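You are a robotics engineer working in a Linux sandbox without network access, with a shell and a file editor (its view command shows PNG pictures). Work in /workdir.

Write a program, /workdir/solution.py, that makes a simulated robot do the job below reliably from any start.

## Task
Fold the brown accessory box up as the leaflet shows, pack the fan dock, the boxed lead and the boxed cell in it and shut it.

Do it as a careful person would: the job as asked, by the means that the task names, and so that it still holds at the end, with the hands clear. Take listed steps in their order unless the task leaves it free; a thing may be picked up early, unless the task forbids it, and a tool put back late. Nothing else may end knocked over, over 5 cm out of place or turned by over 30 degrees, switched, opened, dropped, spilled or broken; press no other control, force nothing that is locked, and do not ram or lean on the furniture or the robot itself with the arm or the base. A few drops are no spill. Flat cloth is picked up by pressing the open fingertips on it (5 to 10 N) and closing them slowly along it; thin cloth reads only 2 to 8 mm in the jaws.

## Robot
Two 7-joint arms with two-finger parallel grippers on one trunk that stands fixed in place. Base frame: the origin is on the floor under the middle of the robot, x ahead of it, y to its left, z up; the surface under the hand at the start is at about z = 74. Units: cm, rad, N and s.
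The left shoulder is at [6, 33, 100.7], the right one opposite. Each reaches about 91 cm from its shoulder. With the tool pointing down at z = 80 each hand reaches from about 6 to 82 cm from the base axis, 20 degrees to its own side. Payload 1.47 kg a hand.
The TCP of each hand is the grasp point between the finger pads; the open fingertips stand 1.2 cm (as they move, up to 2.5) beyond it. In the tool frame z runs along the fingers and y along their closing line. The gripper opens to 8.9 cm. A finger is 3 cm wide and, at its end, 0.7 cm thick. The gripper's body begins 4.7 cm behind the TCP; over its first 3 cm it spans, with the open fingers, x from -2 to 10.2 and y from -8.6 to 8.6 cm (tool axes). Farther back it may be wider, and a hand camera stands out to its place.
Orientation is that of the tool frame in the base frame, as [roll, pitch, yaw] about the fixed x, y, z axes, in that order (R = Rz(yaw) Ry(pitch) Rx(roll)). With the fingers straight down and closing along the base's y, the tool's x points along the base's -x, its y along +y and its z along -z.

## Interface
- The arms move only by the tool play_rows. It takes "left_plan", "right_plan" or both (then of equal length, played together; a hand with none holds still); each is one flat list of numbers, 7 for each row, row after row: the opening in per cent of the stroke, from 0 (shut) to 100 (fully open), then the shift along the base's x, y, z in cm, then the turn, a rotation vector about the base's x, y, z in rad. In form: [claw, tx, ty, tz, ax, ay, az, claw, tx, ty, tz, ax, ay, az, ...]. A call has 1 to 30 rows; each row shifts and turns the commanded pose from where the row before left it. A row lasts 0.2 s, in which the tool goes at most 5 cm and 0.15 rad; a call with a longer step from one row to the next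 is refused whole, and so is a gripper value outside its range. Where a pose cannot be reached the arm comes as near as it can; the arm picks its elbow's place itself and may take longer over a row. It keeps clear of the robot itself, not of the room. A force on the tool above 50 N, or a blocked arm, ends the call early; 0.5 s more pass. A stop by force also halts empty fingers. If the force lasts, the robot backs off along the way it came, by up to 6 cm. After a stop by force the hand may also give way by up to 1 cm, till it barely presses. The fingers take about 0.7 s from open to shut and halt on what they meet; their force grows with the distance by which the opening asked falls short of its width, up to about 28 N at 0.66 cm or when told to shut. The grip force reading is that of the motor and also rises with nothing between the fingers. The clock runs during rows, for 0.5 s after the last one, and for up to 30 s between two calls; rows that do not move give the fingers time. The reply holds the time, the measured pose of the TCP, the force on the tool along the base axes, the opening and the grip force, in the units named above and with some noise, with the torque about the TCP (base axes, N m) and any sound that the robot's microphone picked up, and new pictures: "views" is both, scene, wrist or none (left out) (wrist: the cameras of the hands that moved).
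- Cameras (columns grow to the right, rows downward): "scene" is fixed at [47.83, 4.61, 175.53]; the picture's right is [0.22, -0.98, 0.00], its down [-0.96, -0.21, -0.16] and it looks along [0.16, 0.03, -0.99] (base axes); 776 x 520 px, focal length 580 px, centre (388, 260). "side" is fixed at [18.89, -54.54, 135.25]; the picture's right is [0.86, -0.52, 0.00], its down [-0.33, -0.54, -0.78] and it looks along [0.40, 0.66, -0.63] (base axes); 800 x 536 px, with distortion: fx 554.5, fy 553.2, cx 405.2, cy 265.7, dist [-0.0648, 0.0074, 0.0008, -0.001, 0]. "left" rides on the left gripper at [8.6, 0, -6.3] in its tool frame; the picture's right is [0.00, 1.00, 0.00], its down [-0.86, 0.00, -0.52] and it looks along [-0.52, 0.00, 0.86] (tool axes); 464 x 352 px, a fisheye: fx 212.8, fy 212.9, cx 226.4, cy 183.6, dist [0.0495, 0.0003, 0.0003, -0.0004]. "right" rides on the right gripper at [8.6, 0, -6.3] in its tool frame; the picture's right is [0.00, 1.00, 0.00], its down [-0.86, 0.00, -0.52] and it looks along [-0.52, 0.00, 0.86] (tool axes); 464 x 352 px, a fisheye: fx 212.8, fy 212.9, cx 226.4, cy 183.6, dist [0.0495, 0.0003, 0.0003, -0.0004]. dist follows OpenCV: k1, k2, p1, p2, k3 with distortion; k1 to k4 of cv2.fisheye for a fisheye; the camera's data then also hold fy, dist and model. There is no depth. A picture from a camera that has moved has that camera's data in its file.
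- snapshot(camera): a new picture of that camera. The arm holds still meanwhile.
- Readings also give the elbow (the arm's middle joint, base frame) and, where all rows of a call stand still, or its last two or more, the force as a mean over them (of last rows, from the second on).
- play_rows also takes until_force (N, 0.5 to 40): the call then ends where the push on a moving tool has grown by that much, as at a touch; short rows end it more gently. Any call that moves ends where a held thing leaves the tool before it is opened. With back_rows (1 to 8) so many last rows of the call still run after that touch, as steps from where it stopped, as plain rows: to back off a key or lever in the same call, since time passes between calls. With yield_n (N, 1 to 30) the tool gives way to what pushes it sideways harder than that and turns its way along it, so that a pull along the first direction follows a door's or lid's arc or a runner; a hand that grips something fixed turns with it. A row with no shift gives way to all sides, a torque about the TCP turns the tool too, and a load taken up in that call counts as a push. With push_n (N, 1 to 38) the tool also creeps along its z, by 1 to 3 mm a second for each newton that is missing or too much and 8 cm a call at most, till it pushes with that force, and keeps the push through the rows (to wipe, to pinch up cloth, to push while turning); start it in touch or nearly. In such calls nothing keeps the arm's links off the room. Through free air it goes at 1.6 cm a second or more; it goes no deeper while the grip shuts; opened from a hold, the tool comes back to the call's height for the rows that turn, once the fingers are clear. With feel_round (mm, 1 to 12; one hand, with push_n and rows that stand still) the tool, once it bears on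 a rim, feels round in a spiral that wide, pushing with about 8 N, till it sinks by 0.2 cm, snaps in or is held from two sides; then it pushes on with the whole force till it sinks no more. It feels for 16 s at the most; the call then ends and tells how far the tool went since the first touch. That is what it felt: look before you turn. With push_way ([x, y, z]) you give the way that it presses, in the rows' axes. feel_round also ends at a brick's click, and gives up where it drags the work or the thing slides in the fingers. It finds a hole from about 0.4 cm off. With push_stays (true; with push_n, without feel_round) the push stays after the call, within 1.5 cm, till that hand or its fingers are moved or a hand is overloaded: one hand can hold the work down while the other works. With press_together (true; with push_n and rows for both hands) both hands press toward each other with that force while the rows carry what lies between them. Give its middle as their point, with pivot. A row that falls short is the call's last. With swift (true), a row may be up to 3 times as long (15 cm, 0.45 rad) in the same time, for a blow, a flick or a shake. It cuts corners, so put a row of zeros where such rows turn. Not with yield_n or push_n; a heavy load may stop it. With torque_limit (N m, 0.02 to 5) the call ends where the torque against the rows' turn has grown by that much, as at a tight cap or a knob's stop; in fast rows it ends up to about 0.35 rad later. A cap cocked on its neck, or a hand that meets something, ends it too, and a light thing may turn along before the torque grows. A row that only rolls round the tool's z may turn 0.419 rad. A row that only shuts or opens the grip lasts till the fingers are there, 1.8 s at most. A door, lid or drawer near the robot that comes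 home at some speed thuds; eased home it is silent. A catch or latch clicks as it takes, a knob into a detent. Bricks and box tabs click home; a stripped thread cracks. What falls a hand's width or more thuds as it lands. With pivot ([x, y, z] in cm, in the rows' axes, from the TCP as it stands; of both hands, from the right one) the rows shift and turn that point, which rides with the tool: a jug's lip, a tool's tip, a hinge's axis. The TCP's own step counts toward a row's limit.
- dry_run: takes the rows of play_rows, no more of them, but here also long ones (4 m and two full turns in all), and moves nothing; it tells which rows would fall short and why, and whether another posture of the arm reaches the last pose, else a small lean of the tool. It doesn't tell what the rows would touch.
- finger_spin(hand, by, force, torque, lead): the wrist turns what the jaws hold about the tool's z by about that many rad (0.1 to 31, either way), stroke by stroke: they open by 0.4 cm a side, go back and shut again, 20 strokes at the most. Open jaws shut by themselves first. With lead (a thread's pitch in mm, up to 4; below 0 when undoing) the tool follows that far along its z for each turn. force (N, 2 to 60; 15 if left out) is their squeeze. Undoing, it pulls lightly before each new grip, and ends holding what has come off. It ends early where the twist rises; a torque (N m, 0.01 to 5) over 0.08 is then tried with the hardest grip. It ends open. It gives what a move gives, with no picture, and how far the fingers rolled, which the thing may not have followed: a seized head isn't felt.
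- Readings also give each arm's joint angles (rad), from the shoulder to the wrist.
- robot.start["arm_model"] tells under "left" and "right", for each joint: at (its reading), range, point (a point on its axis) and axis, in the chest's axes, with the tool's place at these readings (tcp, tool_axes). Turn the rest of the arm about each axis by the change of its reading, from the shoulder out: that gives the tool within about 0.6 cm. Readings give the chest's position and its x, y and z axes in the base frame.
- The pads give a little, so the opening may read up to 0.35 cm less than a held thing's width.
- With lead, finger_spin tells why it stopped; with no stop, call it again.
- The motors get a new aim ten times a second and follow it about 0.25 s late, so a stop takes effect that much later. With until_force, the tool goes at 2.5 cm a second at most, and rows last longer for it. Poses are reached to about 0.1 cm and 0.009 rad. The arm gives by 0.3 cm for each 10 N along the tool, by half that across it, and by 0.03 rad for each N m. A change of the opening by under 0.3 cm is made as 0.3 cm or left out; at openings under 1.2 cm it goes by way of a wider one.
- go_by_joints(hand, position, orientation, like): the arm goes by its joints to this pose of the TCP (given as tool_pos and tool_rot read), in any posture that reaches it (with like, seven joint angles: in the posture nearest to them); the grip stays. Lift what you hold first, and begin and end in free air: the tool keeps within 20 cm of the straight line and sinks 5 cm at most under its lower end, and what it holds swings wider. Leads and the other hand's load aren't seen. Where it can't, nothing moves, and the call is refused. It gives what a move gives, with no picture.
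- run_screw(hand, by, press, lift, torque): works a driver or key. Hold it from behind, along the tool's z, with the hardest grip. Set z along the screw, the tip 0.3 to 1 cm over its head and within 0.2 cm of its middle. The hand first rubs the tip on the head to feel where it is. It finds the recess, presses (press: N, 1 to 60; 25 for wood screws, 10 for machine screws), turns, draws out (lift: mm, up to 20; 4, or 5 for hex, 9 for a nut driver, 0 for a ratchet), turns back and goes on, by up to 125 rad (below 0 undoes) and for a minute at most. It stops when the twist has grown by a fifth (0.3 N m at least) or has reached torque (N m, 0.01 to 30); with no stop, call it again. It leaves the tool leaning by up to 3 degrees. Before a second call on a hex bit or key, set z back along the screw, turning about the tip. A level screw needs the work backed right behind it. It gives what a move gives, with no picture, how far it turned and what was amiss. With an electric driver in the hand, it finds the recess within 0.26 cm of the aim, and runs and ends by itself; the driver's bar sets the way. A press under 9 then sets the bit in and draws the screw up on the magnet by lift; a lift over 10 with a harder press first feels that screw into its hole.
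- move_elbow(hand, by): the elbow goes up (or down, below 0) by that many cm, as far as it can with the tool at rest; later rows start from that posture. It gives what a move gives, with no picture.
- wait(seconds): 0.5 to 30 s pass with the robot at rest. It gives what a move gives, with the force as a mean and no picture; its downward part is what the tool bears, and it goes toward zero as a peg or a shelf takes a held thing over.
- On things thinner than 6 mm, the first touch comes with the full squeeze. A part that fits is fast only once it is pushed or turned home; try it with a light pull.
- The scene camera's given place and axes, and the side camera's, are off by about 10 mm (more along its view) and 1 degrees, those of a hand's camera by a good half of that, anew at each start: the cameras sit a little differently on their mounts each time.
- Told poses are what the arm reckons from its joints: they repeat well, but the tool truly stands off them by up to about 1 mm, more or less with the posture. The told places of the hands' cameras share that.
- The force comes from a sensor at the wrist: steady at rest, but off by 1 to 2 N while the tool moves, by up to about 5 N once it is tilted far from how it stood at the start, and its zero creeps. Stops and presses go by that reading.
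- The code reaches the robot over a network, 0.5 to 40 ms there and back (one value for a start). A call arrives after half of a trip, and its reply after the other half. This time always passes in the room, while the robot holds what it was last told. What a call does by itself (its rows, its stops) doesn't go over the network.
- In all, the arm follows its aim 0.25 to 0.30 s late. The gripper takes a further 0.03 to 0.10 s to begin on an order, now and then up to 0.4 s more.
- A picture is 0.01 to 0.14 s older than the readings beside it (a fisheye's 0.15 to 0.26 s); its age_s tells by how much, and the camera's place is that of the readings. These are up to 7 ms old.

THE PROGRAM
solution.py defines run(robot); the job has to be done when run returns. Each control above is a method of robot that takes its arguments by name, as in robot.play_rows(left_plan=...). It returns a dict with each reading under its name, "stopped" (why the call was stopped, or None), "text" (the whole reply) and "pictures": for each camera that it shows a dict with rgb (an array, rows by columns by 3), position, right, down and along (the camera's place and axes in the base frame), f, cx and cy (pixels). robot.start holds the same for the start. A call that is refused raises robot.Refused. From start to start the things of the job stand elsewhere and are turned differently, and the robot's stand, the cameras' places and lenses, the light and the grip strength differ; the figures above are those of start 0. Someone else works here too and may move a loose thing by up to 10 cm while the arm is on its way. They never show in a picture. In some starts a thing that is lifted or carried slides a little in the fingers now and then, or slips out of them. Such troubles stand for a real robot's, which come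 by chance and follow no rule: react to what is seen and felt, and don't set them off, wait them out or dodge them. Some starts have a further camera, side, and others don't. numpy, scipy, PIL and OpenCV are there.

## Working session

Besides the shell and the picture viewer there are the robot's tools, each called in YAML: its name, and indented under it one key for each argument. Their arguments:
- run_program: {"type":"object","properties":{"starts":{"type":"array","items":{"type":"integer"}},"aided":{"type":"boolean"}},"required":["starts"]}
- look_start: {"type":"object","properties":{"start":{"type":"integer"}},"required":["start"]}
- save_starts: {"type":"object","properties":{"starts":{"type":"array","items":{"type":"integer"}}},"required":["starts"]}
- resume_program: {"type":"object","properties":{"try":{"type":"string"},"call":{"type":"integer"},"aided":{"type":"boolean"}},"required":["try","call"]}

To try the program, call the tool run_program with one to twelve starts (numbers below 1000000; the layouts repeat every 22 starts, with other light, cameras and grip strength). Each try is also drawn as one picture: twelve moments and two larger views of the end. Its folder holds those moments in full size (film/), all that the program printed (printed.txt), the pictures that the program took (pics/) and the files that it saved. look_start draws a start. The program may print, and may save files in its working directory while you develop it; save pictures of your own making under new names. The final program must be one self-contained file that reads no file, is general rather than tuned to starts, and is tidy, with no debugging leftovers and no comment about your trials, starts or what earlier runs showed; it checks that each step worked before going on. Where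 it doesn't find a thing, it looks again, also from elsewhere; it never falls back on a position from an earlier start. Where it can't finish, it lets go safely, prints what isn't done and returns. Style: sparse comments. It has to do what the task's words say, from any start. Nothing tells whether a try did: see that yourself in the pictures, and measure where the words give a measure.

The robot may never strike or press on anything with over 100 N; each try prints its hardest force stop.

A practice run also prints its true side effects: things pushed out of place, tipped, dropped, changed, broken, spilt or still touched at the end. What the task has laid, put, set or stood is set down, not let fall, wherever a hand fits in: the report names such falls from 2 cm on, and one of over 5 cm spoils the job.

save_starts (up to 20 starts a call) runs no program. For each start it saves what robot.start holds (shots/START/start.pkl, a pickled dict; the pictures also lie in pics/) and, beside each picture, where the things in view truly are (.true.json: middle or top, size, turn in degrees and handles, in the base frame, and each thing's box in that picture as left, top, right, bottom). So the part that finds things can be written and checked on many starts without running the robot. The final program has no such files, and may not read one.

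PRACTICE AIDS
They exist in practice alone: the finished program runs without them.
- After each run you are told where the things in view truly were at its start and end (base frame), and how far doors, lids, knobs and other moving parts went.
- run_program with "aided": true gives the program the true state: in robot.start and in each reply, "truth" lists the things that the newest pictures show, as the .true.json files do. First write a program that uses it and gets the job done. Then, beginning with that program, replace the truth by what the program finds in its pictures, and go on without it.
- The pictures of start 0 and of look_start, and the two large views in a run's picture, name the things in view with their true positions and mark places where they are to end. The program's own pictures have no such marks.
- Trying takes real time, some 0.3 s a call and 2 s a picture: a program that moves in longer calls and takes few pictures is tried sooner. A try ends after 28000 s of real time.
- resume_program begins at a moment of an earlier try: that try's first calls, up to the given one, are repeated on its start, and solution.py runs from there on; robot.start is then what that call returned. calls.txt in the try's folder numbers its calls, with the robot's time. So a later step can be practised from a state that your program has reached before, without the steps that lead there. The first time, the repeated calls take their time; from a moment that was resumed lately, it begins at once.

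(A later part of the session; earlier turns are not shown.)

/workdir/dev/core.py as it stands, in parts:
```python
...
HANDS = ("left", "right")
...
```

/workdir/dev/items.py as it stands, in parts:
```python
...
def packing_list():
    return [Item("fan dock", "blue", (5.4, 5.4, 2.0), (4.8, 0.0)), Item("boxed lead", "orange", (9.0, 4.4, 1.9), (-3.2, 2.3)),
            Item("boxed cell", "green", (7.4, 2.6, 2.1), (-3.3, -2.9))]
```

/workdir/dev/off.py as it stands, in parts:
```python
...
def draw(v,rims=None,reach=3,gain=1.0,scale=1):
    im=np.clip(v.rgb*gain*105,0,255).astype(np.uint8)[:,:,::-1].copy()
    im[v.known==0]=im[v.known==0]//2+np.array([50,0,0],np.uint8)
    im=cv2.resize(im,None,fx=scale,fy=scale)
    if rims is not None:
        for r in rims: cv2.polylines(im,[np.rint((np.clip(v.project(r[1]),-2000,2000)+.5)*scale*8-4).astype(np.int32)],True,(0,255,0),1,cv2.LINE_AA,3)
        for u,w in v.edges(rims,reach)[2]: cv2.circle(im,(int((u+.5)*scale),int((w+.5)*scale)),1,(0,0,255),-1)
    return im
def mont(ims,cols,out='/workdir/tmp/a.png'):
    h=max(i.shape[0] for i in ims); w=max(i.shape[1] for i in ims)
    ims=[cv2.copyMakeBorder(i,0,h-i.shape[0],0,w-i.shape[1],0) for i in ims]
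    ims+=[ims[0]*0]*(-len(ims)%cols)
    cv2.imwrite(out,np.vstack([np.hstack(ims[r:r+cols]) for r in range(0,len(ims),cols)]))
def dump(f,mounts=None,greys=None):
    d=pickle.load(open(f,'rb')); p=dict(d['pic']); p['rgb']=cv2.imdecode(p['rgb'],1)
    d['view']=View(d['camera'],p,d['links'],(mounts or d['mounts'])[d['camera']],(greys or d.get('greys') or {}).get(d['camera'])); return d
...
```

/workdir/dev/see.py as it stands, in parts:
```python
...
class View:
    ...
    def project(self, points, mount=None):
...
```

run_program:
  starts: [18,9,13]
  aided: true

```text
start 18: the program ran to its end; ended at 924 s after 648 calls; force stops 0; side effects: none; picture: runs/064_start18/film.png
truly, at the start (base frame, cm): brown accessory box middle [58.1, -4.8, 74.1], turned 44.0 degrees; fan dock middle [75.1, 29.9, 75.0], turned -30.0 degrees; brown accessory box inside top [58.0, -4.6, 74.3], turned 44.0 degrees; boxed lead middle [57.5, 36.4, 74.9], turned 76.0 degrees; boxed cell middle [63.3, -35.2, 75.0], turned -67.0 degrees; brown accessory box lid flap middle [37.2, 17.2, 74.1], turned to 0.0 degrees (shut 90.0, open 0.0); brown accessory box lid middle [43.8, 10.2, 74.1], turned to -0.0 degrees (shut 90.0, open 0.0); brown accessory box right lid wing middle [51.6, 18.1, 74.1], turned to 0.0 degrees (shut 90.0, open 0.0); brown accessory box left side middle [49.4, -13.1, 74.1], turned to 0.0 degrees (shut 90.0, open 0.0); brown accessory box back wall middle [50.8, 2.9, 74.1], turned to -0.0 degrees (shut 90.0, open 0.0); brown accessory box left lid wing middle [35.6, 2.8, 74.1], turned to 0.0 degrees (shut 90.0, open 0.0); brown accessory box left back ear middle [42.1, -5.5, 74.1], turned to 0.0 degrees (shut 90.0, open 0.0);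 brown accessory box right back ear middle [59.6, 11.2, 74.1], turned to 0.0 degrees (shut 90.0, open 0.0); brown accessory box left front ear middle [56.8, -20.9, 74.1], turned to -0.0 degrees (shut 90.0, open 0.0); brown accessory box front wall middle [65.5, -12.4, 74.1], turned to -0.0 degrees (shut 90.0, open 0.0); brown accessory box right side middle [66.9, 3.6, 74.1], turned to 0.0 degrees (shut 90.0, open 0.0)
truly, at the end (base frame, cm): brown accessory box middle [53.0, -5.8, 74.1], turned 0.0 degrees; fan dock middle [58.0, -5.9, 75.3], turned 0.0 degrees; brown accessory box inside top [53.0, -5.7, 74.3], turned 0.0 degrees; boxed lead middle [50.2, -8.3, 75.2], turned 0.0 degrees; boxed cell middle [49.9, -2.9, 75.3], turned 0.0 degrees; brown accessory box wall top middle [53.0, -13.7, 79.1], turned to 81.6 degrees (shut 90.0, open 0.0); brown accessory box left front ear middle [46.2, -13.7, 76.6], turned to 89.6 degrees (shut 90.0, open 0.0); brown accessory box front wall middle [53.0, -14.0, 76.6], turned to 89.5 degrees (shut 90.0, open 0.0); brown accessory box lid flap middle [53.0, -12.9, 77.7], turned to 89.1 degrees (shut 90.0, open 0.0); brown accessory box inner wall middle [53.0, -13.3, 76.7], turned to 97.5 degrees (shut 90.0, open 0.0); brown accessory box right front ear middle [59.7, -13.7, 76.6], turned to 89.6 degrees (shut 90.0, open 0.0); brown accessory box left lid wing middle [44.1, -5.5, 77.5], turned to 97.5 degrees (shut 90.0, open 0.0); brown accessory box left side middle [43.3, -5.8, 76.6], turned to 89.5 degrees (shut 90.0, open 0.0); brown accessory box lid middle [53.0, -5.1, 79.4], turned to 90.1 degrees (shut 90.0, open 0.0); brown accessory box back wall middle [53.0, 2.4, 76.6], turned to 87.4 degrees (shut 90.0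, open 0.0); brown accessory box right lid wing middle [62.0, -5.5, 77.5], turned to 97.1 degrees (shut 90.0, open 0.0)
truly, parts that move: brown accessory box lid flap turns from 90 (shut) to 0 (open) degrees: 0 at the start, 0 to 140.6 on the way, 89.1 at the end; brown accessory box lid turns from 90 (shut) to 0 (open) degrees: -0 at the start, -0.8 to 91.3 on the way, 90.1 at the end; brown accessory box right lid wing turns from 90 (shut) to 0 (open) degrees: 0 at the start, 0 to 163.5 on the way, 97.1 at the end; brown accessory box left side turns from 90 (shut) to 0 (open) degrees: 0 at the start, 0 to 138.1 on the way, 89.5 at the end; brown accessory box back wall turns from 90 (shut) to 0 (open) degrees: -0 at the start, -0.2 to 90.6 on the way, 87.4 at the end; brown accessory box left lid wing turns from 90 (shut) to 0 (open) degrees: 0 at the start, 0 to 164.1 on the way, 97.5 at the end; brown accessory box left back ear turns from 90 (shut) to 0 (open) degrees: 0 at the start, -7.3 to 157.4 on the way, 90.8 at the end; brown accessory box right back ear turns from 90 (shut) to 0 (open) degrees: 0 at the start, -2.4 to 159 on the way, 90.9 at the end
The box is folded, packed and shut.

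start 9: the program ran to its end; ended at 1048 s after 739 calls; force stops 0; side effects: none; picture: runs/064_start9/film.png
truly, at the start (base frame, cm): brown accessory box middle [57.1, -2.6, 74.1], turned -156.0 degrees; fan dock middle [77.0, 12.2, 75.0], turned -94.0 degrees; brown accessory box inside top [57.2, -2.8, 74.3], turned -156.0 degrees; boxed lead middle [68.4, 21.2, 74.9], turned 92.0 degrees; boxed cell middle [82.4, -46.3, 75.0], turned 103.0 degrees; brown accessory box left front ear middle [63.7, 12.2, 74.1], turned to -0.0 degrees (shut 90.0, open 0.0); brown accessory box inner wall middle [50.4, 12.1, 74.1], turned to -0.0 degrees (shut 90.0, open 0.0); brown accessory box wall top middle [51.6, 9.6, 74.1], turned to -0.0 degrees (shut 90.0, open 0.0); brown accessory box front wall middle [52.7, 7.1, 74.1], turned to -0.0 degrees (shut 90.0, open 0.0); brown accessory box left side middle [68.2, 2.4, 74.1], turned to 0.0 degrees (shut 90.0, open 0.0); brown accessory box right front ear middle [41.7, 2.2, 74.1], turned to -0.0 degrees (shut 90.0, open 0.0); brown accessory box right back ear middle [50.5, -17.2, 74.1], turned to 0.0 degrees (shut 90.0, open 0.0); brown accessory box right side middle [46.1, -7.6, 74.1], turned to 0.0 degrees (shut 90.0, open 0.0); brown accessory box right lid wing middle [55.7, -26.4, 74.1], turned to 0.0 degrees (shut 90.0, open 0.0); brown accessory box left back ear middle [72.5, -7.2, 74.1], turned to 0.0 degrees (shut 90.0, open 0.0); brown accessory box back wall middle [61.5, -12.3, 74.1], turned to -0.0 degrees (shut 90.0, open 0.0)
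truly, at the end (base frame, cm): brown accessory box middle [53.5, 5.8, 74.1], turned -180.0 degrees; fan dock middle [58.6, 5.8, 75.3], turned -90.0 degrees; boxed lead middle [51.4, 8.3, 75.2], turned -1.0 degrees; boxed cell middle [50.6, 3.0, 75.3], turned -180.0 degrees; brown accessory box wall top middle [53.5, 13.6, 79.1], turned to 81.2 degrees (shut 90.0, open 0.0); brown accessory box front wall middle [53.5, 13.9, 76.6], turned to 89.5 degrees (shut 90.0, open 0.0); brown accessory box lid flap middle [53.5, 12.8, 77.8], turned to 89.3 degrees (shut 90.0, open 0.0); brown accessory box inner wall middle [53.5, 13.2, 76.7], turned to 97.9 degrees (shut 90.0, open 0.0); brown accessory box left front ear middle [60.2, 13.6, 76.6], turned to 89.6 degrees (shut 90.0, open 0.0); brown accessory box right lid wing middle [44.5, 5.4, 77.6], turned to 96.8 degrees (shut 90.0, open 0.0); brown accessory box right side middle [43.8, 5.7, 76.6], turned to 89.4 degrees (shut 90.0, open 0.0); brown accessory box lid middle [53.5, 5.0, 79.4], turned to 89.8 degrees (shut 90.0, open 0.0); brown accessory box right back ear middle [46.6, -2.1, 76.6], turned to 90.4 degrees (shut 90.0, open 0.0); brown accessory box back wall middle [53.6, -2.5, 76.6], turned to 87.3 degrees (shut 90.0, open 0.0); brown accessory box left lid wing middle [62.5, 5.5, 77.6], turned to 97.1 degrees (shut 90.0, open 0.0); brown accessory box left side middle [63.2, 5.8, 76.6], turned to 89.5 degrees (shut 90.0, open 0.0)
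truly, parts that move: brown accessory box left front ear turns from 90 (shut) to 0 (open) degrees: -0 at the start, -1.6 to 135.9 on the way, 89.6 at the end; brown accessory box inner wall turns from 90 (shut) to 0 (open) degrees: -0 at the start, -2.2 to 105.5 on the way, 97.9 at the end; brown accessory box wall top turns from 90 (shut) to 0 (open) degrees: -0 at the start, -0 to 130.4 on the way, 81.2 at the end; brown accessory box front wall turns from 90 (shut) to 0 (open) degrees: -0 at the start, -0 to 91.1 on the way, 89.5 at the end; brown accessory box left side turns from 90 (shut) to 0 (open) degrees: 0 at the start, 0 to 135.1 on the way, 89.5 at the end; brown accessory box right front ear turns from 90 (shut) to 0 (open) degrees: -0 at the start, -3.9 to 135.4 on the way, 89.7 at the end; brown accessory box right back ear turns from 90 (shut) to 0 (open) degrees: 0 at the start, -3.8 to 156.5 on the way, 90.4 at the end; brown accessory box right side turns from 90 (shut) to 0 (open) degrees: 0 at the start, 0 to 136.4 on the way, 89.4 at the end
The box is folded, packed and shut.

start 13: the program ran to its end; ended at 970 s after 587 calls; force stops 0; side effects: none; picture: runs/064_start13/film.png
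truly, at the start (base frame, cm): brown accessory box middle [52.4, 8.8, 74.1], turned -179.0 degrees; fan dock middle [73.7, 24.1, 75.0], turned -61.0 degrees; brown accessory box inside top [52.4, 8.6, 74.3], turned -179.0 degrees; boxed lead middle [55.5, 40.8, 74.9], turned 156.0 degrees; boxed cell middle [46.1, -42.6, 75.0], turned -155.0 degrees; brown accessory box right lid wing middle [41.6, -12.4, 74.1], turned to 0.0 degrees (shut 90.0, open 0.0); brown accessory box lid middle [52.7, -12.0, 74.1], turned to 0.0 degrees (shut 90.0, open 0.0); brown accessory box lid flap middle [52.9, -21.6, 74.1], turned to 0.0 degrees (shut 90.0, open 0.0); brown accessory box right back ear middle [40.5, -2.0, 74.1], turned to 0.0 degrees (shut 90.0, open 0.0); brown accessory box back wall middle [52.6, -1.9, 74.1], turned to -0.0 degrees (shut 90.0, open 0.0); brown accessory box right front ear middle [40.1, 19.3, 74.1], turned to -0.0 degrees (shut 90.0, open 0.0); brown accessory box left lid wing middle [63.8, -12.1, 74.1], turned to 0.0 degrees (shut 90.0, open 0.0); brown accessory box inner wall middle [52.2, 24.9, 74.1], turned to -0.0 degrees (shut 90.0, open 0.0); brown accessory box wall top middle [52.2, 22.2, 74.1], turned to -0.0 degrees (shut 90.0, open 0.0); brown accessory box front wall middle [52.3, 19.4, 74.1], turned to -0.0 degrees (shut 90.0, open 0.0); brown accessory box right side middle [40.3, 8.6, 74.1], turned to 0.0 degrees (shut 90.0, open 0.0)
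truly, at the end (base frame, cm): brown accessory box middle [52.9, 9.0, 74.1], turned -179.0 degrees; fan dock middle [73.7, 24.1, 75.0], turned -61.0 degrees; brown accessory box inside top [52.9, 8.8, 74.3], turned -179.0 degrees; boxed cell middle [46.1, -42.6, 75.0], turned -155.0 degrees; brown accessory box inner wall middle [52.6, 25.1, 74.2], turned to -0.0 degrees (shut 90.0, open 0.0); brown accessory box right front ear middle [40.6, 19.5, 74.2], turned to 0.1 degrees (shut 90.0, open 0.0); brown accessory box wall top middle [52.6, 22.4, 74.2], turned to -0.0 degrees (shut 90.0, open 0.0); brown accessory box lid flap middle [53.5, -21.4, 74.2], turned to 0.0 degrees (shut 90.0, open 0.0); brown accessory box front wall middle [52.7, 19.6, 74.2], turned to 0.0 degrees (shut 90.0, open 0.0); brown accessory box right lid wing middle [42.2, -12.3, 74.2], turned to -0.0 degrees (shut 90.0, open 0.0); brown accessory box lid middle [53.3, -11.8, 74.2], turned to -0.1 degrees (shut 90.0, open 0.0); brown accessory box right side middle [40.8, 8.7, 74.2], turned to 0.1 degrees (shut 90.0, open 0.0); brown accessory box left front ear middle [64.8, 19.9, 74.2], turned to -0.0 degrees (shut 90.0, open 0.0); brown accessory box left lid wing middle [64.4, -11.9, 74.2], turned to -0.0 degrees (shut 90.0, open 0.0); brown accessory box right back ear middle [41.0, -1.8, 74.2], turned to 0.4 degrees (shut 90.0, open 0.0); brown accessory box left side middle [65.0, 9.2, 74.2], turned to 0.3 degrees (shut 90.0, open 0.0)
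truly, parts that move: brown accessory box right lid wing turns from 90 (shut) to 0 (open) degrees: 0 at the start, 0 to 0 on the way, -0 at the end; brown accessory box lid turns from 90 (shut) to 0 (open) degrees: 0 at the start, -0.2 to 0 on the way, -0.1 at the end; brown accessory box lid flap turns from 90 (shut) to 0 (open) degrees: 0 at the start, 0 to 0 on the way, 0 at the end; brown accessory box right back ear turns from 90 (shut) to 0 (open) degrees: 0 at the start, 0 to 0.4 on the way, 0.4 at the end; brown accessory box back wall turns from 90 (shut) to 0 (open) degrees: -0 at the start, -0 to 0.2 on the way, 0.1 at the end; brown accessory box right front ear turns from 90 (shut) to 0 (open) degrees: -0 at the start, -0 to 0.3 on the way, 0.1 at the end; brown accessory box left lid wing turns from 90 (shut) to 0 (open) degrees: 0 at the start, 0 to 0 on the way, -0 at the end; brown accessory box inner wall turns from 90 (shut) to 0 (open) degrees: -0 at the start, -0 to -0 on the way, -0 at the end
Could not raise the near side: the near side does not stay up
Could not raise the near side: the near side does not stay up
Could not raise the near side: the near side does not stay up
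Could not raise the near side: the near side does not stay up
Not done: raise the near side; raise the far side; fold the back ears in; fold the front ears in; roll the front wall over and lock it; crease the lid's wings a
```

```bash
cd /workdir; head -16 runs/064_start13/log.txt | cut -c1-230; echo; grep -v "^   down\|^   grip" runs/064_start9/log.txt | sed -n '14,200p' | cut -c1-150 | grep -v "located.*\] *$" | head -90
```

```text
== find the blank
table 73.99050081748925 [-0.1  0.2  0.6]
survey [1.   1.   1.01 0.99 1.   1.   1.   1.   1.  ] [52.36  8.85 73.99] 90.90865266831808
work [52.    6.   73.99] 37.0
== make room
== raise the near side
   located 0.97 err [-0.06  0.06] 0.0 [look #35] 52.4 8.8 -179 t0 
   hold [-3.3 -1.5 36. ] [ 3.06 -1.86  0.71]
   located 0.97 err [-0.08  0.06] -0.2 [look #43]  
   located 0.96 err [-0.1   0.08] -0.3 NS -3/0 [look #49]  
   floor -0.17 True (0.76 18 11)   top [-0.3  0.3  0.1] [prised #57]  
   swept [-0.3  0.   0.1] [swept #64]  
   located 0.91 err [-0.11  0.08] -0.3 NS 13/0 [look #72]  
   floor -0.16 True (0.76 19 12)   top [-0.4  0.1  0.5] [prised #80] 52.5 8.8 -179 t0 
   swept [-0.2  0.4 -0.2] [swept #87]  
   located 0.91 err [-0.21  0.07] -0.3 NS 13/0 [look #95]  

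== raise the near side
   located 0.98 err [0.01 0.08] -0.3 [look #110] 57.1 -2.6 -156 t0 
   hold [-3.  -0.7 36.2] [ 3.38 -2.13  0.71]
   floor 0.05 True (-0.14 3 4) (-0.24 9 6) (-0.28 12 5)   top [-8.7 -2.4  4.6] [prised #134] 57.2 -2.6 -156 t0 nS=52
   swept [-3.6 -1.1  3.5] [swept #141]  nS=136 nFE=-4 nBE=-4
   located 0.98 err [-0.09  0.1 ] -0.3 NS 81/81 [look #149]  nS=81 nFE=-1 nBE=-1
== raise the far side
   side 0.28   located 0.98 err [-0.05  0.13] -0.0 [look #171] 53.1 5.8 180 t0 
   hold [-3.3 -1.  36.3] [-2.83 -1.75  0.74]
   located 0.95 err [0.02 0.01] 0.3 [look #182] 53.1 5.9 180 t0 
   floor 0.06 True (-0.09 3 3) (-0.26 12 0) (-0.25 11 1) (-0.27 12 2)   top [ 0.  -0.6  0.8] [prised #199]  fS=7
   swept [2.6 0.  3.8] [swept #206]  fS=135 fFE=-2 fBE=-2
   located 0.97 err [0.1  0.03] 0.1 FS 81/80 [look #214]  fS=80
== fold the back ears in
   hold [-1.9  0.5 16.6] [0.18 1.98 0.75]
   ear [-0.4  0.1  0.4] [ear held #239]  fS=71 fBE=159
   located 0.89 err [0.15 0.29] -0.3 FBE 90/94 [look #245]  fBE=94
   ear [ 0.6 -0.2  0. ] [ear held #255]  nS=72 nBE=156
   located 0.85 err [-0.16 -0.  ] 0.4 NBE 90/92 [look #261]  nBE=92
== fold the front ears in
   hold [-3.5 -0.6 36. ] [ 0.28 -3.34  0.72]
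   located 0.92 err [0.1  0.05] 0.2 [look #276] 53.1 5.9 -180 t0 
   located 0.91 err [0.04 0.05] 0.1 [look #281] 53.2 5.9 -180 t0 
   ear [-0.3  0.6  0.5] [ear held #286]  fS=78 fFE=136
   located 0.87 err [0.08 0.05] 0.1 FFE 78/77 [look #292]  fFE=77
   ear [0.6 0.7 0.3] [ear held #302]  nS=81 nFE=135
   located 0.87 err [-0.01  0.1 ] 0.3 NFE 78/76 [look #308]  nFE=76
== roll the front wall over and lock it
   floor 0.06 True (-0.12 3 4) (-0.19 8 4)[0.5 3.7 0.9] [lift #327]  FW=5 WT=36 IW=14
 [over #330]  nS=82 nFE=93 fFE=93 FW=15 WT=130 IW=9
   located 0.85 err [0.17 0.02] -0.2 FBE 107/94 FW 14/10 WT 70/70 [look #337]  nFE=76 fFE=77 FW=10 WT=70 IW=3
0.28 [ 0.2 -2.3  0.7] [clamped #341]  WT=76
 [free #348] 53.3 5.9 -180 t0 nS=76 fS=76 FW=42 WT=50
 [backed #357]  nS=75 nFE=96 fFE=96 FW=86
5.68 [-0.6  2.1  0.5] [rolled #359]  nS=76 nFE=98 fFE=98 FW=88
4.72 [-1.2  1.5  1.8] [rolled #361]  nS=80 fS=80 nFE=104 fFE=104 FW=90 WT=61
4.52 [-1.5  0.4  4.9] [rolled #363]  nS=86 fS=86 nFE=106 fFE=107 WT=76 IW=9
4.28 [-0.6  0.7  5.2] [rolled #365]  nS=90 fS=90 nFE=101 fFE=102 WT=89
3.84 [-1.1  1.1  6. ] [rolled #367]  nFE=94 fFE=95 WT=98 IW=13
3.4 [-1.9  2.3  8.9] [rolled #369]  IW=26
2.72 [-0.7  2.5  8.4] [rolled #372]  nFE=90 fFE=91 IW=44
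2.11 [ 0.  -6.2  7.3] [squeezed #381]  FW=89 WT=96 IW=63
1.72 [-3.4 -4.8 10.2] [squeezed #390]  nS=89 fS=89 WT=81 IW=86
0.97 [-2.2 -0.1  9.4] [squeezed #399]  WT=78 IW=103
NOTE 400 play_rows ['heard: click, click']
 [pulled #402]  FW=90 WT=80 IW=101
 [locked #405]  
== crease the lid's wings and flap
   hold [-3.7  1.4 35.8] [  0.24 -15.61   0.76]
   floor 0.01 True (0.08 7 1) (-0.05 15 -1) (-0.07 16 1) (-0.09 17 1) (-0.10 17 2)   top [9.3 0.4 3.8] [prised #438] 53.3 5.9 180 t0 IW=99 fW=51
   swept [-0.4 -0.7  3.9] [swept #445]  fW=164
   located 0.99 err [0.11 0.19] -0.2 FBE 108/94 FWi 96/97 [look #453] 53.3 5.8 180 t0 fW=97
   floor -0.20 True (0.03 8 5) (-0.06 16 6) (-0.08 19 6)   top [-7.3 -0.1  3. ] [prised #469] 53.4 5.8 -180 t0 nW=56
   swept [-1.8 -0.3  3.1] [swept #476]  nW=163
   located 0.90 err [-0.11  0.06] 0.0 FBE 108/93 NWi 95/97 [look #484]  nW=97
   floor 0.06 True (-0.11 4 3) (-0.20 10 4) (-0.30 17 5) (-0.33 19 5)   top [ -2.9 -13.4   8.6] [prised #500]  FL=48
   swept [-0.4 -3.   1.2] [swept #507] 53.4 5.9 -180 t0 FL=143
   located 0.97 err [-0.01  0.01] -0.2 FBE 108/93 F 85/84 [look #515]  FL=84
== raise the back wall and the lid
   hold [-1.3  1.3 19.4] [0.12 8.3  5.07]
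 [lifted #541] 53.4 5.8 -180 t1 BW=43 LID=15 FL=82
 [released #545] 53.5 5.8 -180 t0 LID=-0 FL=85
 [lid up #554] 53.5 5.8 -180 t1 BW=91 LID=15
   located 0.98 err [0.05 0.07] -0.2 BW 47/44 [look #560] 53.5 5.8 -180 t0 BW=44 LID=4
== pack the fan dock
   seen fan dock 0.84 [ 0.07  0.01 -1.  ] ('left', 5.4, 0)
   put 0.72 [5.02 0.1  0.3 ] [ 4.84 -0.02  1.3 ]
== pack the boxed lead
   seen boxed lead 0.74 [-0.12  0.44 -0.9 ] ('right', 4.4, 0)
   seen boxed lead 0.66 [-0.14  0.55 -0.9 ] ('right', 4.4, 0)
   seen boxed lead 0.70 [ 0.09 -0.75 -0.9 ] ('right', 4.4, 0)
   put 0.76 [-2.8   2.25  0.3 ] [-2.36  2.35  1.2 ]
== pack the boxed cell
   seen boxed cell 0.64 [-0.11  0.18 -1.  ] ('right', 2.6, 0)
   put 0.76 [ 16.58 -50.04   0.  ] [ 16.69 -50.05   1.  ]
   seen boxed cell 0.59 [-0.23 -0.   -1.  ] ('right', 2.6, 0)
   put 0.87 [-3.26 -3.09  0.3 ] [-2.97 -2.98  1.3 ]
== shut the box
   hold [-1.8  0.9 19.7] [0.14 8.29 5.01]
 [up #712] 53.5 5.8 -180 t1 BW=91 LID=15
 [half #715] 53.5 5.8 -180 t0 LID=54
 [ajar #719]  LID=69
 [guided #723]  LID=75 FL=108
   located 0.99 err [0.12 0.09] -0.4 L 90/90 [look #736]  BW=87 LID=90 FL=89
 [shut #739]  
The box is folded, packed and shut.
```

```bash
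cd /workdir; cat > tmp/t7.py <<'E'
exec(open('/workdir/dev/off.py').read())
ims=[]
for folder in sys.argv[1:]:
  for f in sorted(glob.glob(folder+'/view_*.pkl')):
    d=pickle.load(open(f,'rb'))
    if (d['why'] and d['why'][1]=='locate') or d['camera'] not in HANDS or not d['box']: continue
    d=dump(f); v=d['view']
    for it in packing_list():
        t=d['truth'].get(it.name); c=np.array(t['centre'])
        if it.name not in d['seen'] or np.linalg.norm(c-v.lens['position'])>23.5 or it.colour=='blue': continue
        u,w=v.project(c[None])[0].astype(int); win=np.s_[max(0,w-70):w+70,max(0,u-55):u+55]
        p=(np.dstack([np.maximum(v.paint['white'],v.paint['blue']),np.maximum(v.paint['white'],v.paint['green']),np.maximum(v.paint['white'],v.paint['orange'])])*255).astype(np.uint8)
        if min(draw(v)[win].shape[:2])>20: ims+=[np.hstack([draw(v)[win],p[win]])]
mont(ims[:35],7)
E
python3 tmp/t7.py runs/064_start9 runs/064_start18
```

```text
(no output)
```

View /workdir/tmp/a.png

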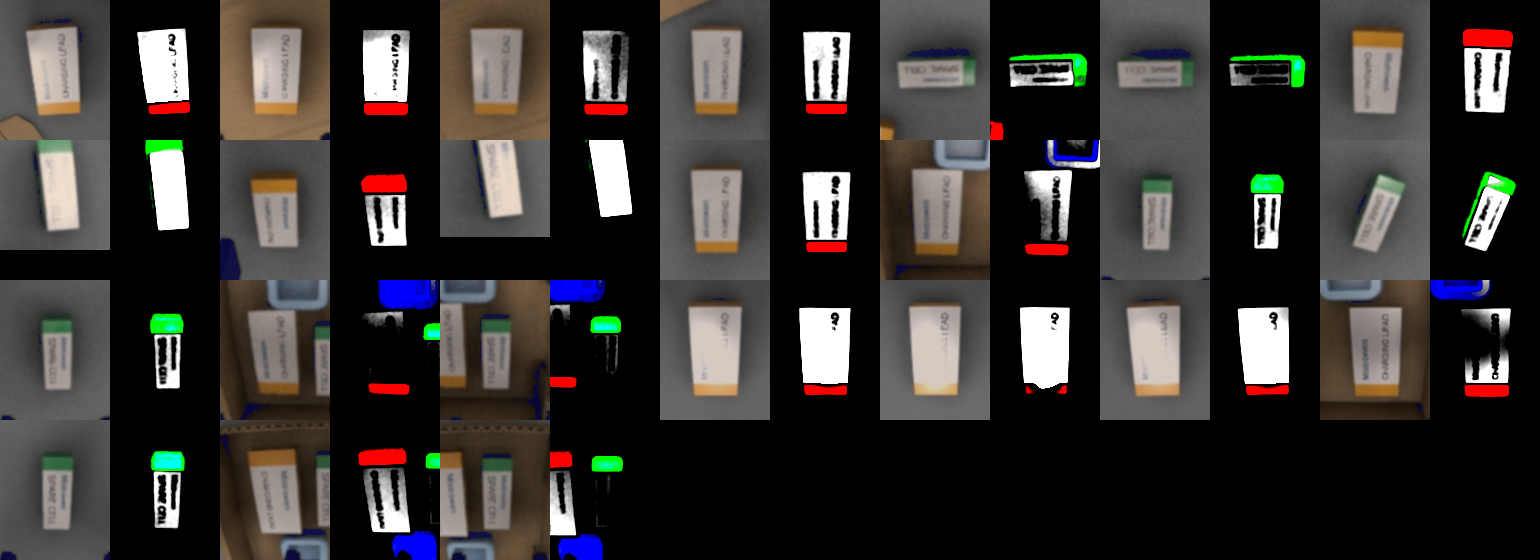

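```bash
cd /workdir && wc -l dev/*.py && cat dev/mk.py && cat dev/aid.py
```

```text
   158 dev/aid.py
    70 dev/aid_old.py
   138 dev/base.py
   218 dev/core.py
    14 dev/e1.py
    22 dev/e2.py
    30 dev/e3.py
    36 dev/e4.py
    38 dev/e5.py
    42 dev/e6.py
    22 dev/e7.py
   389 dev/fold.py
   351 dev/fold_063.py
   199 dev/fold_old.py
   105 dev/items.py
    74 dev/job.py
   100 dev/lib0.py
    22 dev/m1.py
    10 dev/m2.py
     4 dev/m3.py
    14 dev/mk.py
    16 dev/mont.py
    40 dev/off.py
    26 dev/ortho.py
   244 dev/pack.py
   208 dev/see.py
    86 dev/shape.py
  2676 total
"""mk.py final | mk.py dev [extra.py] | mk.py resume FOLDER CALL FIRST [LAST] [extra.py]"""
import sys,re,ast,pickle
parts='core shape see items base fold pack job'.split()
s=''.join(open('/workdir/dev/%s.py'%p).read() for p in parts)
a=sys.argv[1:]
if a[0]=='final':
    s=''.join(l for l in s.splitlines(True) if not re.match(r'\s*(log|note)\(',l) and not l.rstrip().endswith('# dev'))
else:
    s+=open('/workdir/dev/aid.py').read()
    if a[0]=='resume':
        s+='STATE=%r\nFIRST=%s\n'%(pickle.load(open('/workdir/runs/%s/state_%04d.pkl'%(a[1],int(a[2])),'rb')),a[3])
        if len(a)>4 and a[4].isdigit(): s+='LAST_STEP=%s\n'%a[4]
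    if a[-1].endswith('.py'): s+=open(a[-1]).read()
ast.parse(s); open('/workdir/solution.py','w').write(s); print(len(s.splitlines()),'lines')


import pickle, sys, zlib
np.set_printoptions(precision=2, suppress=True, linewidth=200)
TRUE = {}
SHORT = {"right side": "nS", "left side": "fS", "right front ear": "nFE", "left front ear": "fFE", "right back ear": "nBE", "left back ear": "fBE",
         "front wall": "FW", "wall top": "WT", "inner wall": "IW", "back wall": "BW", "lid": "LID", "lid flap": "FL", "right lid wing": "nW", "left lid wing": "fW"}
ROBOT = [None]
LAST = {}
QUIET = False
TABLE = [74.0]


def log(*a, **k):
    print(*a, **k)


def truth(cams=None, pics=None):
    seen = {}
    for c in cams or HANDS:
        r = ROBOT[0].snapshot(camera=c)
        if pics is not None:
            pics.update(r["pictures"])
        for t in r.get("truth") or []:
            seen[t["name"].replace("brown accessory box", "").strip() or "box"] = t
    TRUE.update(seen)
    return seen


def show(tag, s):
    b = s.get("box")
    ch = []
    for k, v in SHORT.items():
        if k in s and abs(s[k]["now"] - LAST.get(k, 0)) > 1.5:
            LAST[k] = s[k]["now"]
            ch.append("%s=%.0f" % (v, s[k]["now"]))
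    pos = b and "%.1f %.1f %.0f t%.0f" % (*b["centre"][:2], b["yaw"], b["tilt"])
    print(" [%s #%d]" % (tag, ROBOT[0].n), pos if pos != LAST.get("pos") else "", " ".join(ch))
    LAST["pos"] = pos


def note(tag, cams=None):
    show(tag, truth(cams))


def true_name(name, side):
    name = name.replace("near", "right" if side > 0 else "left").replace("far", "left" if side > 0 else "right")
    return name.replace("wing", "lid wing").replace("flap", "lid flap")


NAMES = [named(p, s) for p in ("side", "front ear", "back ear", "wing") for s in (-1, 1)] + ["front wall", "wall top", "inner wall", "back wall", "lid", "flap"]


def true_frame(s, side=None):
    b = s["box"]
    heading = b["yaw"] + 270.0
    if "right side" in s and "left side" in s:
        d = np.array(s["left side"]["pivot"]) - s["right side"]["pivot"]
        h = np.degrees(np.arctan2(d[1], d[0])) + 90
        heading += np.clip((h - heading + 180) % 360 - 180, -0.5, 0.5)
    heading = (heading + 180) % 360 - 180
    return Frame([b["centre"][0], b["centre"][1], TABLE[0]], heading, side or (1 if heading > 0 else -1))


PlainJob, plain_run = Job, run
SH = lambda n: "".join(w[0] for w in n.split()).upper() + ("i" if "wing" in n else "")


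class Job(PlainJob):
    """Saves every picture that the program takes, and compares with the truth."""
    why = None

    def view(self, camera):
        r = ROBOT[0].snapshot(camera=camera)
        p = r["pictures"][camera]
        self.seen = {t["name"].replace("brown accessory box", "").strip() or "box": t for t in r.get("truth") or []}
        TRUE.update(self.seen)
        pickle.dump(dict(camera=camera, pic={**p, "rgb": cv2.imencode(".png", p["rgb"])[1]}, links={h: self.arms.links(h) for h in HANDS}, truth=dict(TRUE), seen=list(self.seen),
                         why=self.why, mounts={c: m.copy() for c, m in self.mounts.items()}, greys=self.greys, angles=dict(self.angles),
                         box=self.box and (self.box.origin, self.box.heading, self.box.side)), open("view_%04d.pkl" % ROBOT[0].n, "wb"))
        return View(camera, p, {h: self.arms.links(h) for h in HANDS}, self.mounts[camera], self.greys.get(camera))

    def locate(self, *names):
        self.why = (ROBOT[0].n, "locate", names)
        try:
            return super().locate(*names)
        finally:
            self.why = (ROBOT[0].n, "other", ())
            pickle.dump(self.state(), open("state_%04d.pkl" % ROBOT[0].n, "wb"))
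            if "box" in TRUE:
                t = true_frame(TRUE, self.box.side)
                A = {n: TRUE.get(true_name(n, t.side), {"now": 0})["now"] for n in NAMES}
                print(" err", t.local(self.box.origin)[:2], "%.1f" % self.box.turn_from(t),
                      *["%s %.0f/%.0f" % (SH(n), a, A[n]) for n, a in self.angles.items() if n in names or abs(a - A[n]) > 12], end="")
            show("look", TRUE)

    def state(self):
        fr = lambda f: f and (f.origin.tolist(), float(f.heading), f.side)
        return dict(mounts={c: m.tolist() for c, m in self.mounts.items()}, greys={c: m.tolist() for c, m in self.greys.items()}, table=float(self.table), box=fr(self.box),
                    work=fr(self.work), angles={n: float(a) for n, a in self.angles.items()}, holding=self.holding, items=[(fr(i.place), i.packed) for i in self.items],
                    edge=float(self.top.edge), room=zlib.compress(np.clip(self.top.room, 0, 12).astype(np.uint8).tobytes()))

    def __init__(self, robot):
        if STATE:
            robot.start.setdefault("pictures", {})
        super().__init__(robot)
        if STATE:
            s, fr = STATE, lambda f: f and Frame(*f)
            self.mounts, self.greys = ({c: np.array(m) for c, m in s[k].items()} for k in ("mounts", "greys"))
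            self.table, self.box, self.work, self.angles, self.holding = s["table"], fr(s["box"]), fr(s["work"]), s["angles"], s["holding"]
            for i, (f, p) in zip(self.items, s["items"]):
                i.place, i.packed = fr(f), p
            t = self.top = Table.__new__(Table)
            t.xs, t.ys, t.edge = np.arange(15, 100, 0.5), np.arange(-75, 75, 0.5), s["edge"]
            t.room = np.frombuffer(zlib.decompress(s["room"]), np.uint8).reshape(len(t.xs), -1).astype(float)

    def steps(self):
        return [(w, f) for k, (w, f) in enumerate(super().steps()) if FIRST <= k <= LAST_STEP]


def run(robot):
    ROBOT[0] = Spy(robot)
    if TERSE:
        sys.stdout = open("log.txt", "w", buffering=1)
    plain_run(ROBOT[0])
    if TERSE:
        sys.stdout = sys.__stdout__
        print("".join(l[:160] for l in open("log.txt") if re.search("Could not|Not done|The box is|REFUSED", l)))


STATE, FIRST, LAST_STEP, TERSE = None, 0, 99, True


class Spy:
    def __init__(self, robot):
        self.r = robot
        self.n = 0
        self.start = robot.start
        self.Refused = robot.Refused
        if "arm_model" not in self.start:
            self.start["arm_model"] = MODEL

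    def __getattr__(self, name):
        def call(**kw):
            self.n += 1
            try:
                rep = getattr(self.r, name)(**kw)
            except self.r.Refused as e:
                print("REFUSED", name, str(e)[:200])
                raise
            x = [l for l in rep["text"].split("\n") if not l.startswith(("left", "right", "chest", "t:", "stops so far")) and "as much as was asked" not in l and "left the tool" not in l]
            if x and name != "snapshot":
                print("NOTE", self.n, name, [l[:150] for l in x])
            return rep
        return call


MODEL = {'left': {'at': [1.32732, -0.70721, -0.76376, 2.18533, -0.46653, 1.51704, -2.41554], 'range': [[-3.05433, 3.05433], [-2.02458, 2.05949], [-3.05433, 3.05433], [-0.05236, 3.15905], [-3.05433, 3.05433], [-1.65806, 3.10669], [-3.05433, 3.05433]], 'point': [[6.0, 33.0, 0.0], [6.0, 33.0, 0.0], [1.41, 51.48, 22.27], [5.63, 49.55, 24.74], [33.81, 29.21, 29.77], [33.81, 29.21, 29.77], [39.48, 24.17, 20.06]], 'axis': [[0.0, 0.0, -1.0], [0.9705, 0.2411, 0.0], [0.1567, -0.6306, -0.7602], [0.5742, 0.6844, -0.4493], [-0.7469, 0.6627, 0.0549], [0.6637, 0.748, -0.0002], [0.001, -0.0006, 1.0]], 'slides': [False, False, False, False, False, False, False], 'tcp': [39.47, 24.18, 5.08], 'tool_axes': [[-1.0, -0.0003, 0.001], [-0.0002, 1.0, 0.0006], [-0.001, 0.0006, -1.0]]}, 'right': {'at': [0.50615, -0.00646, 0.06842, 1.96262, 0.00017, 1.1849, -2.56651], 'range': [[-3.05433, 3.05433], [-2.02458, 2.05949], [-3.05433, 3.05433], [-0.05236, 3.15905], [-3.05433, 3.05433], [-1.65806, 3.10669], [-3.05433, 3.05433]], 'point': [[6.0, -33.0, 0.0], [6.0, -33.0, 0.0], [5.84, -33.09, 29.3], [10.24, -30.24, 29.33], [39.33, -11.41, 23.64], [39.33, -11.41, 23.64], [45.72, -7.28, 13.94]], 'axis': [[0.0, 0.0, 1.0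], [-0.4848, 0.8746, 0.0], [-0.0056, -0.0031, 1.0], [-0.5434, 0.8395, -0.0004], [0.778, 0.5034, -0.376], [-0.5433, 0.8395, -0.0002], [0.0005, 0.0001, -1.0]], 'slides': [False, False, False, False, False, False, False], 'tcp': [45.73, -7.28, -1.04], 'tool_axes': [[-1.0, 0.0006, -0.0005], [0.0006, 1.0, 0.0001], [0.0005, 0.0001, -1.0]]}}
```

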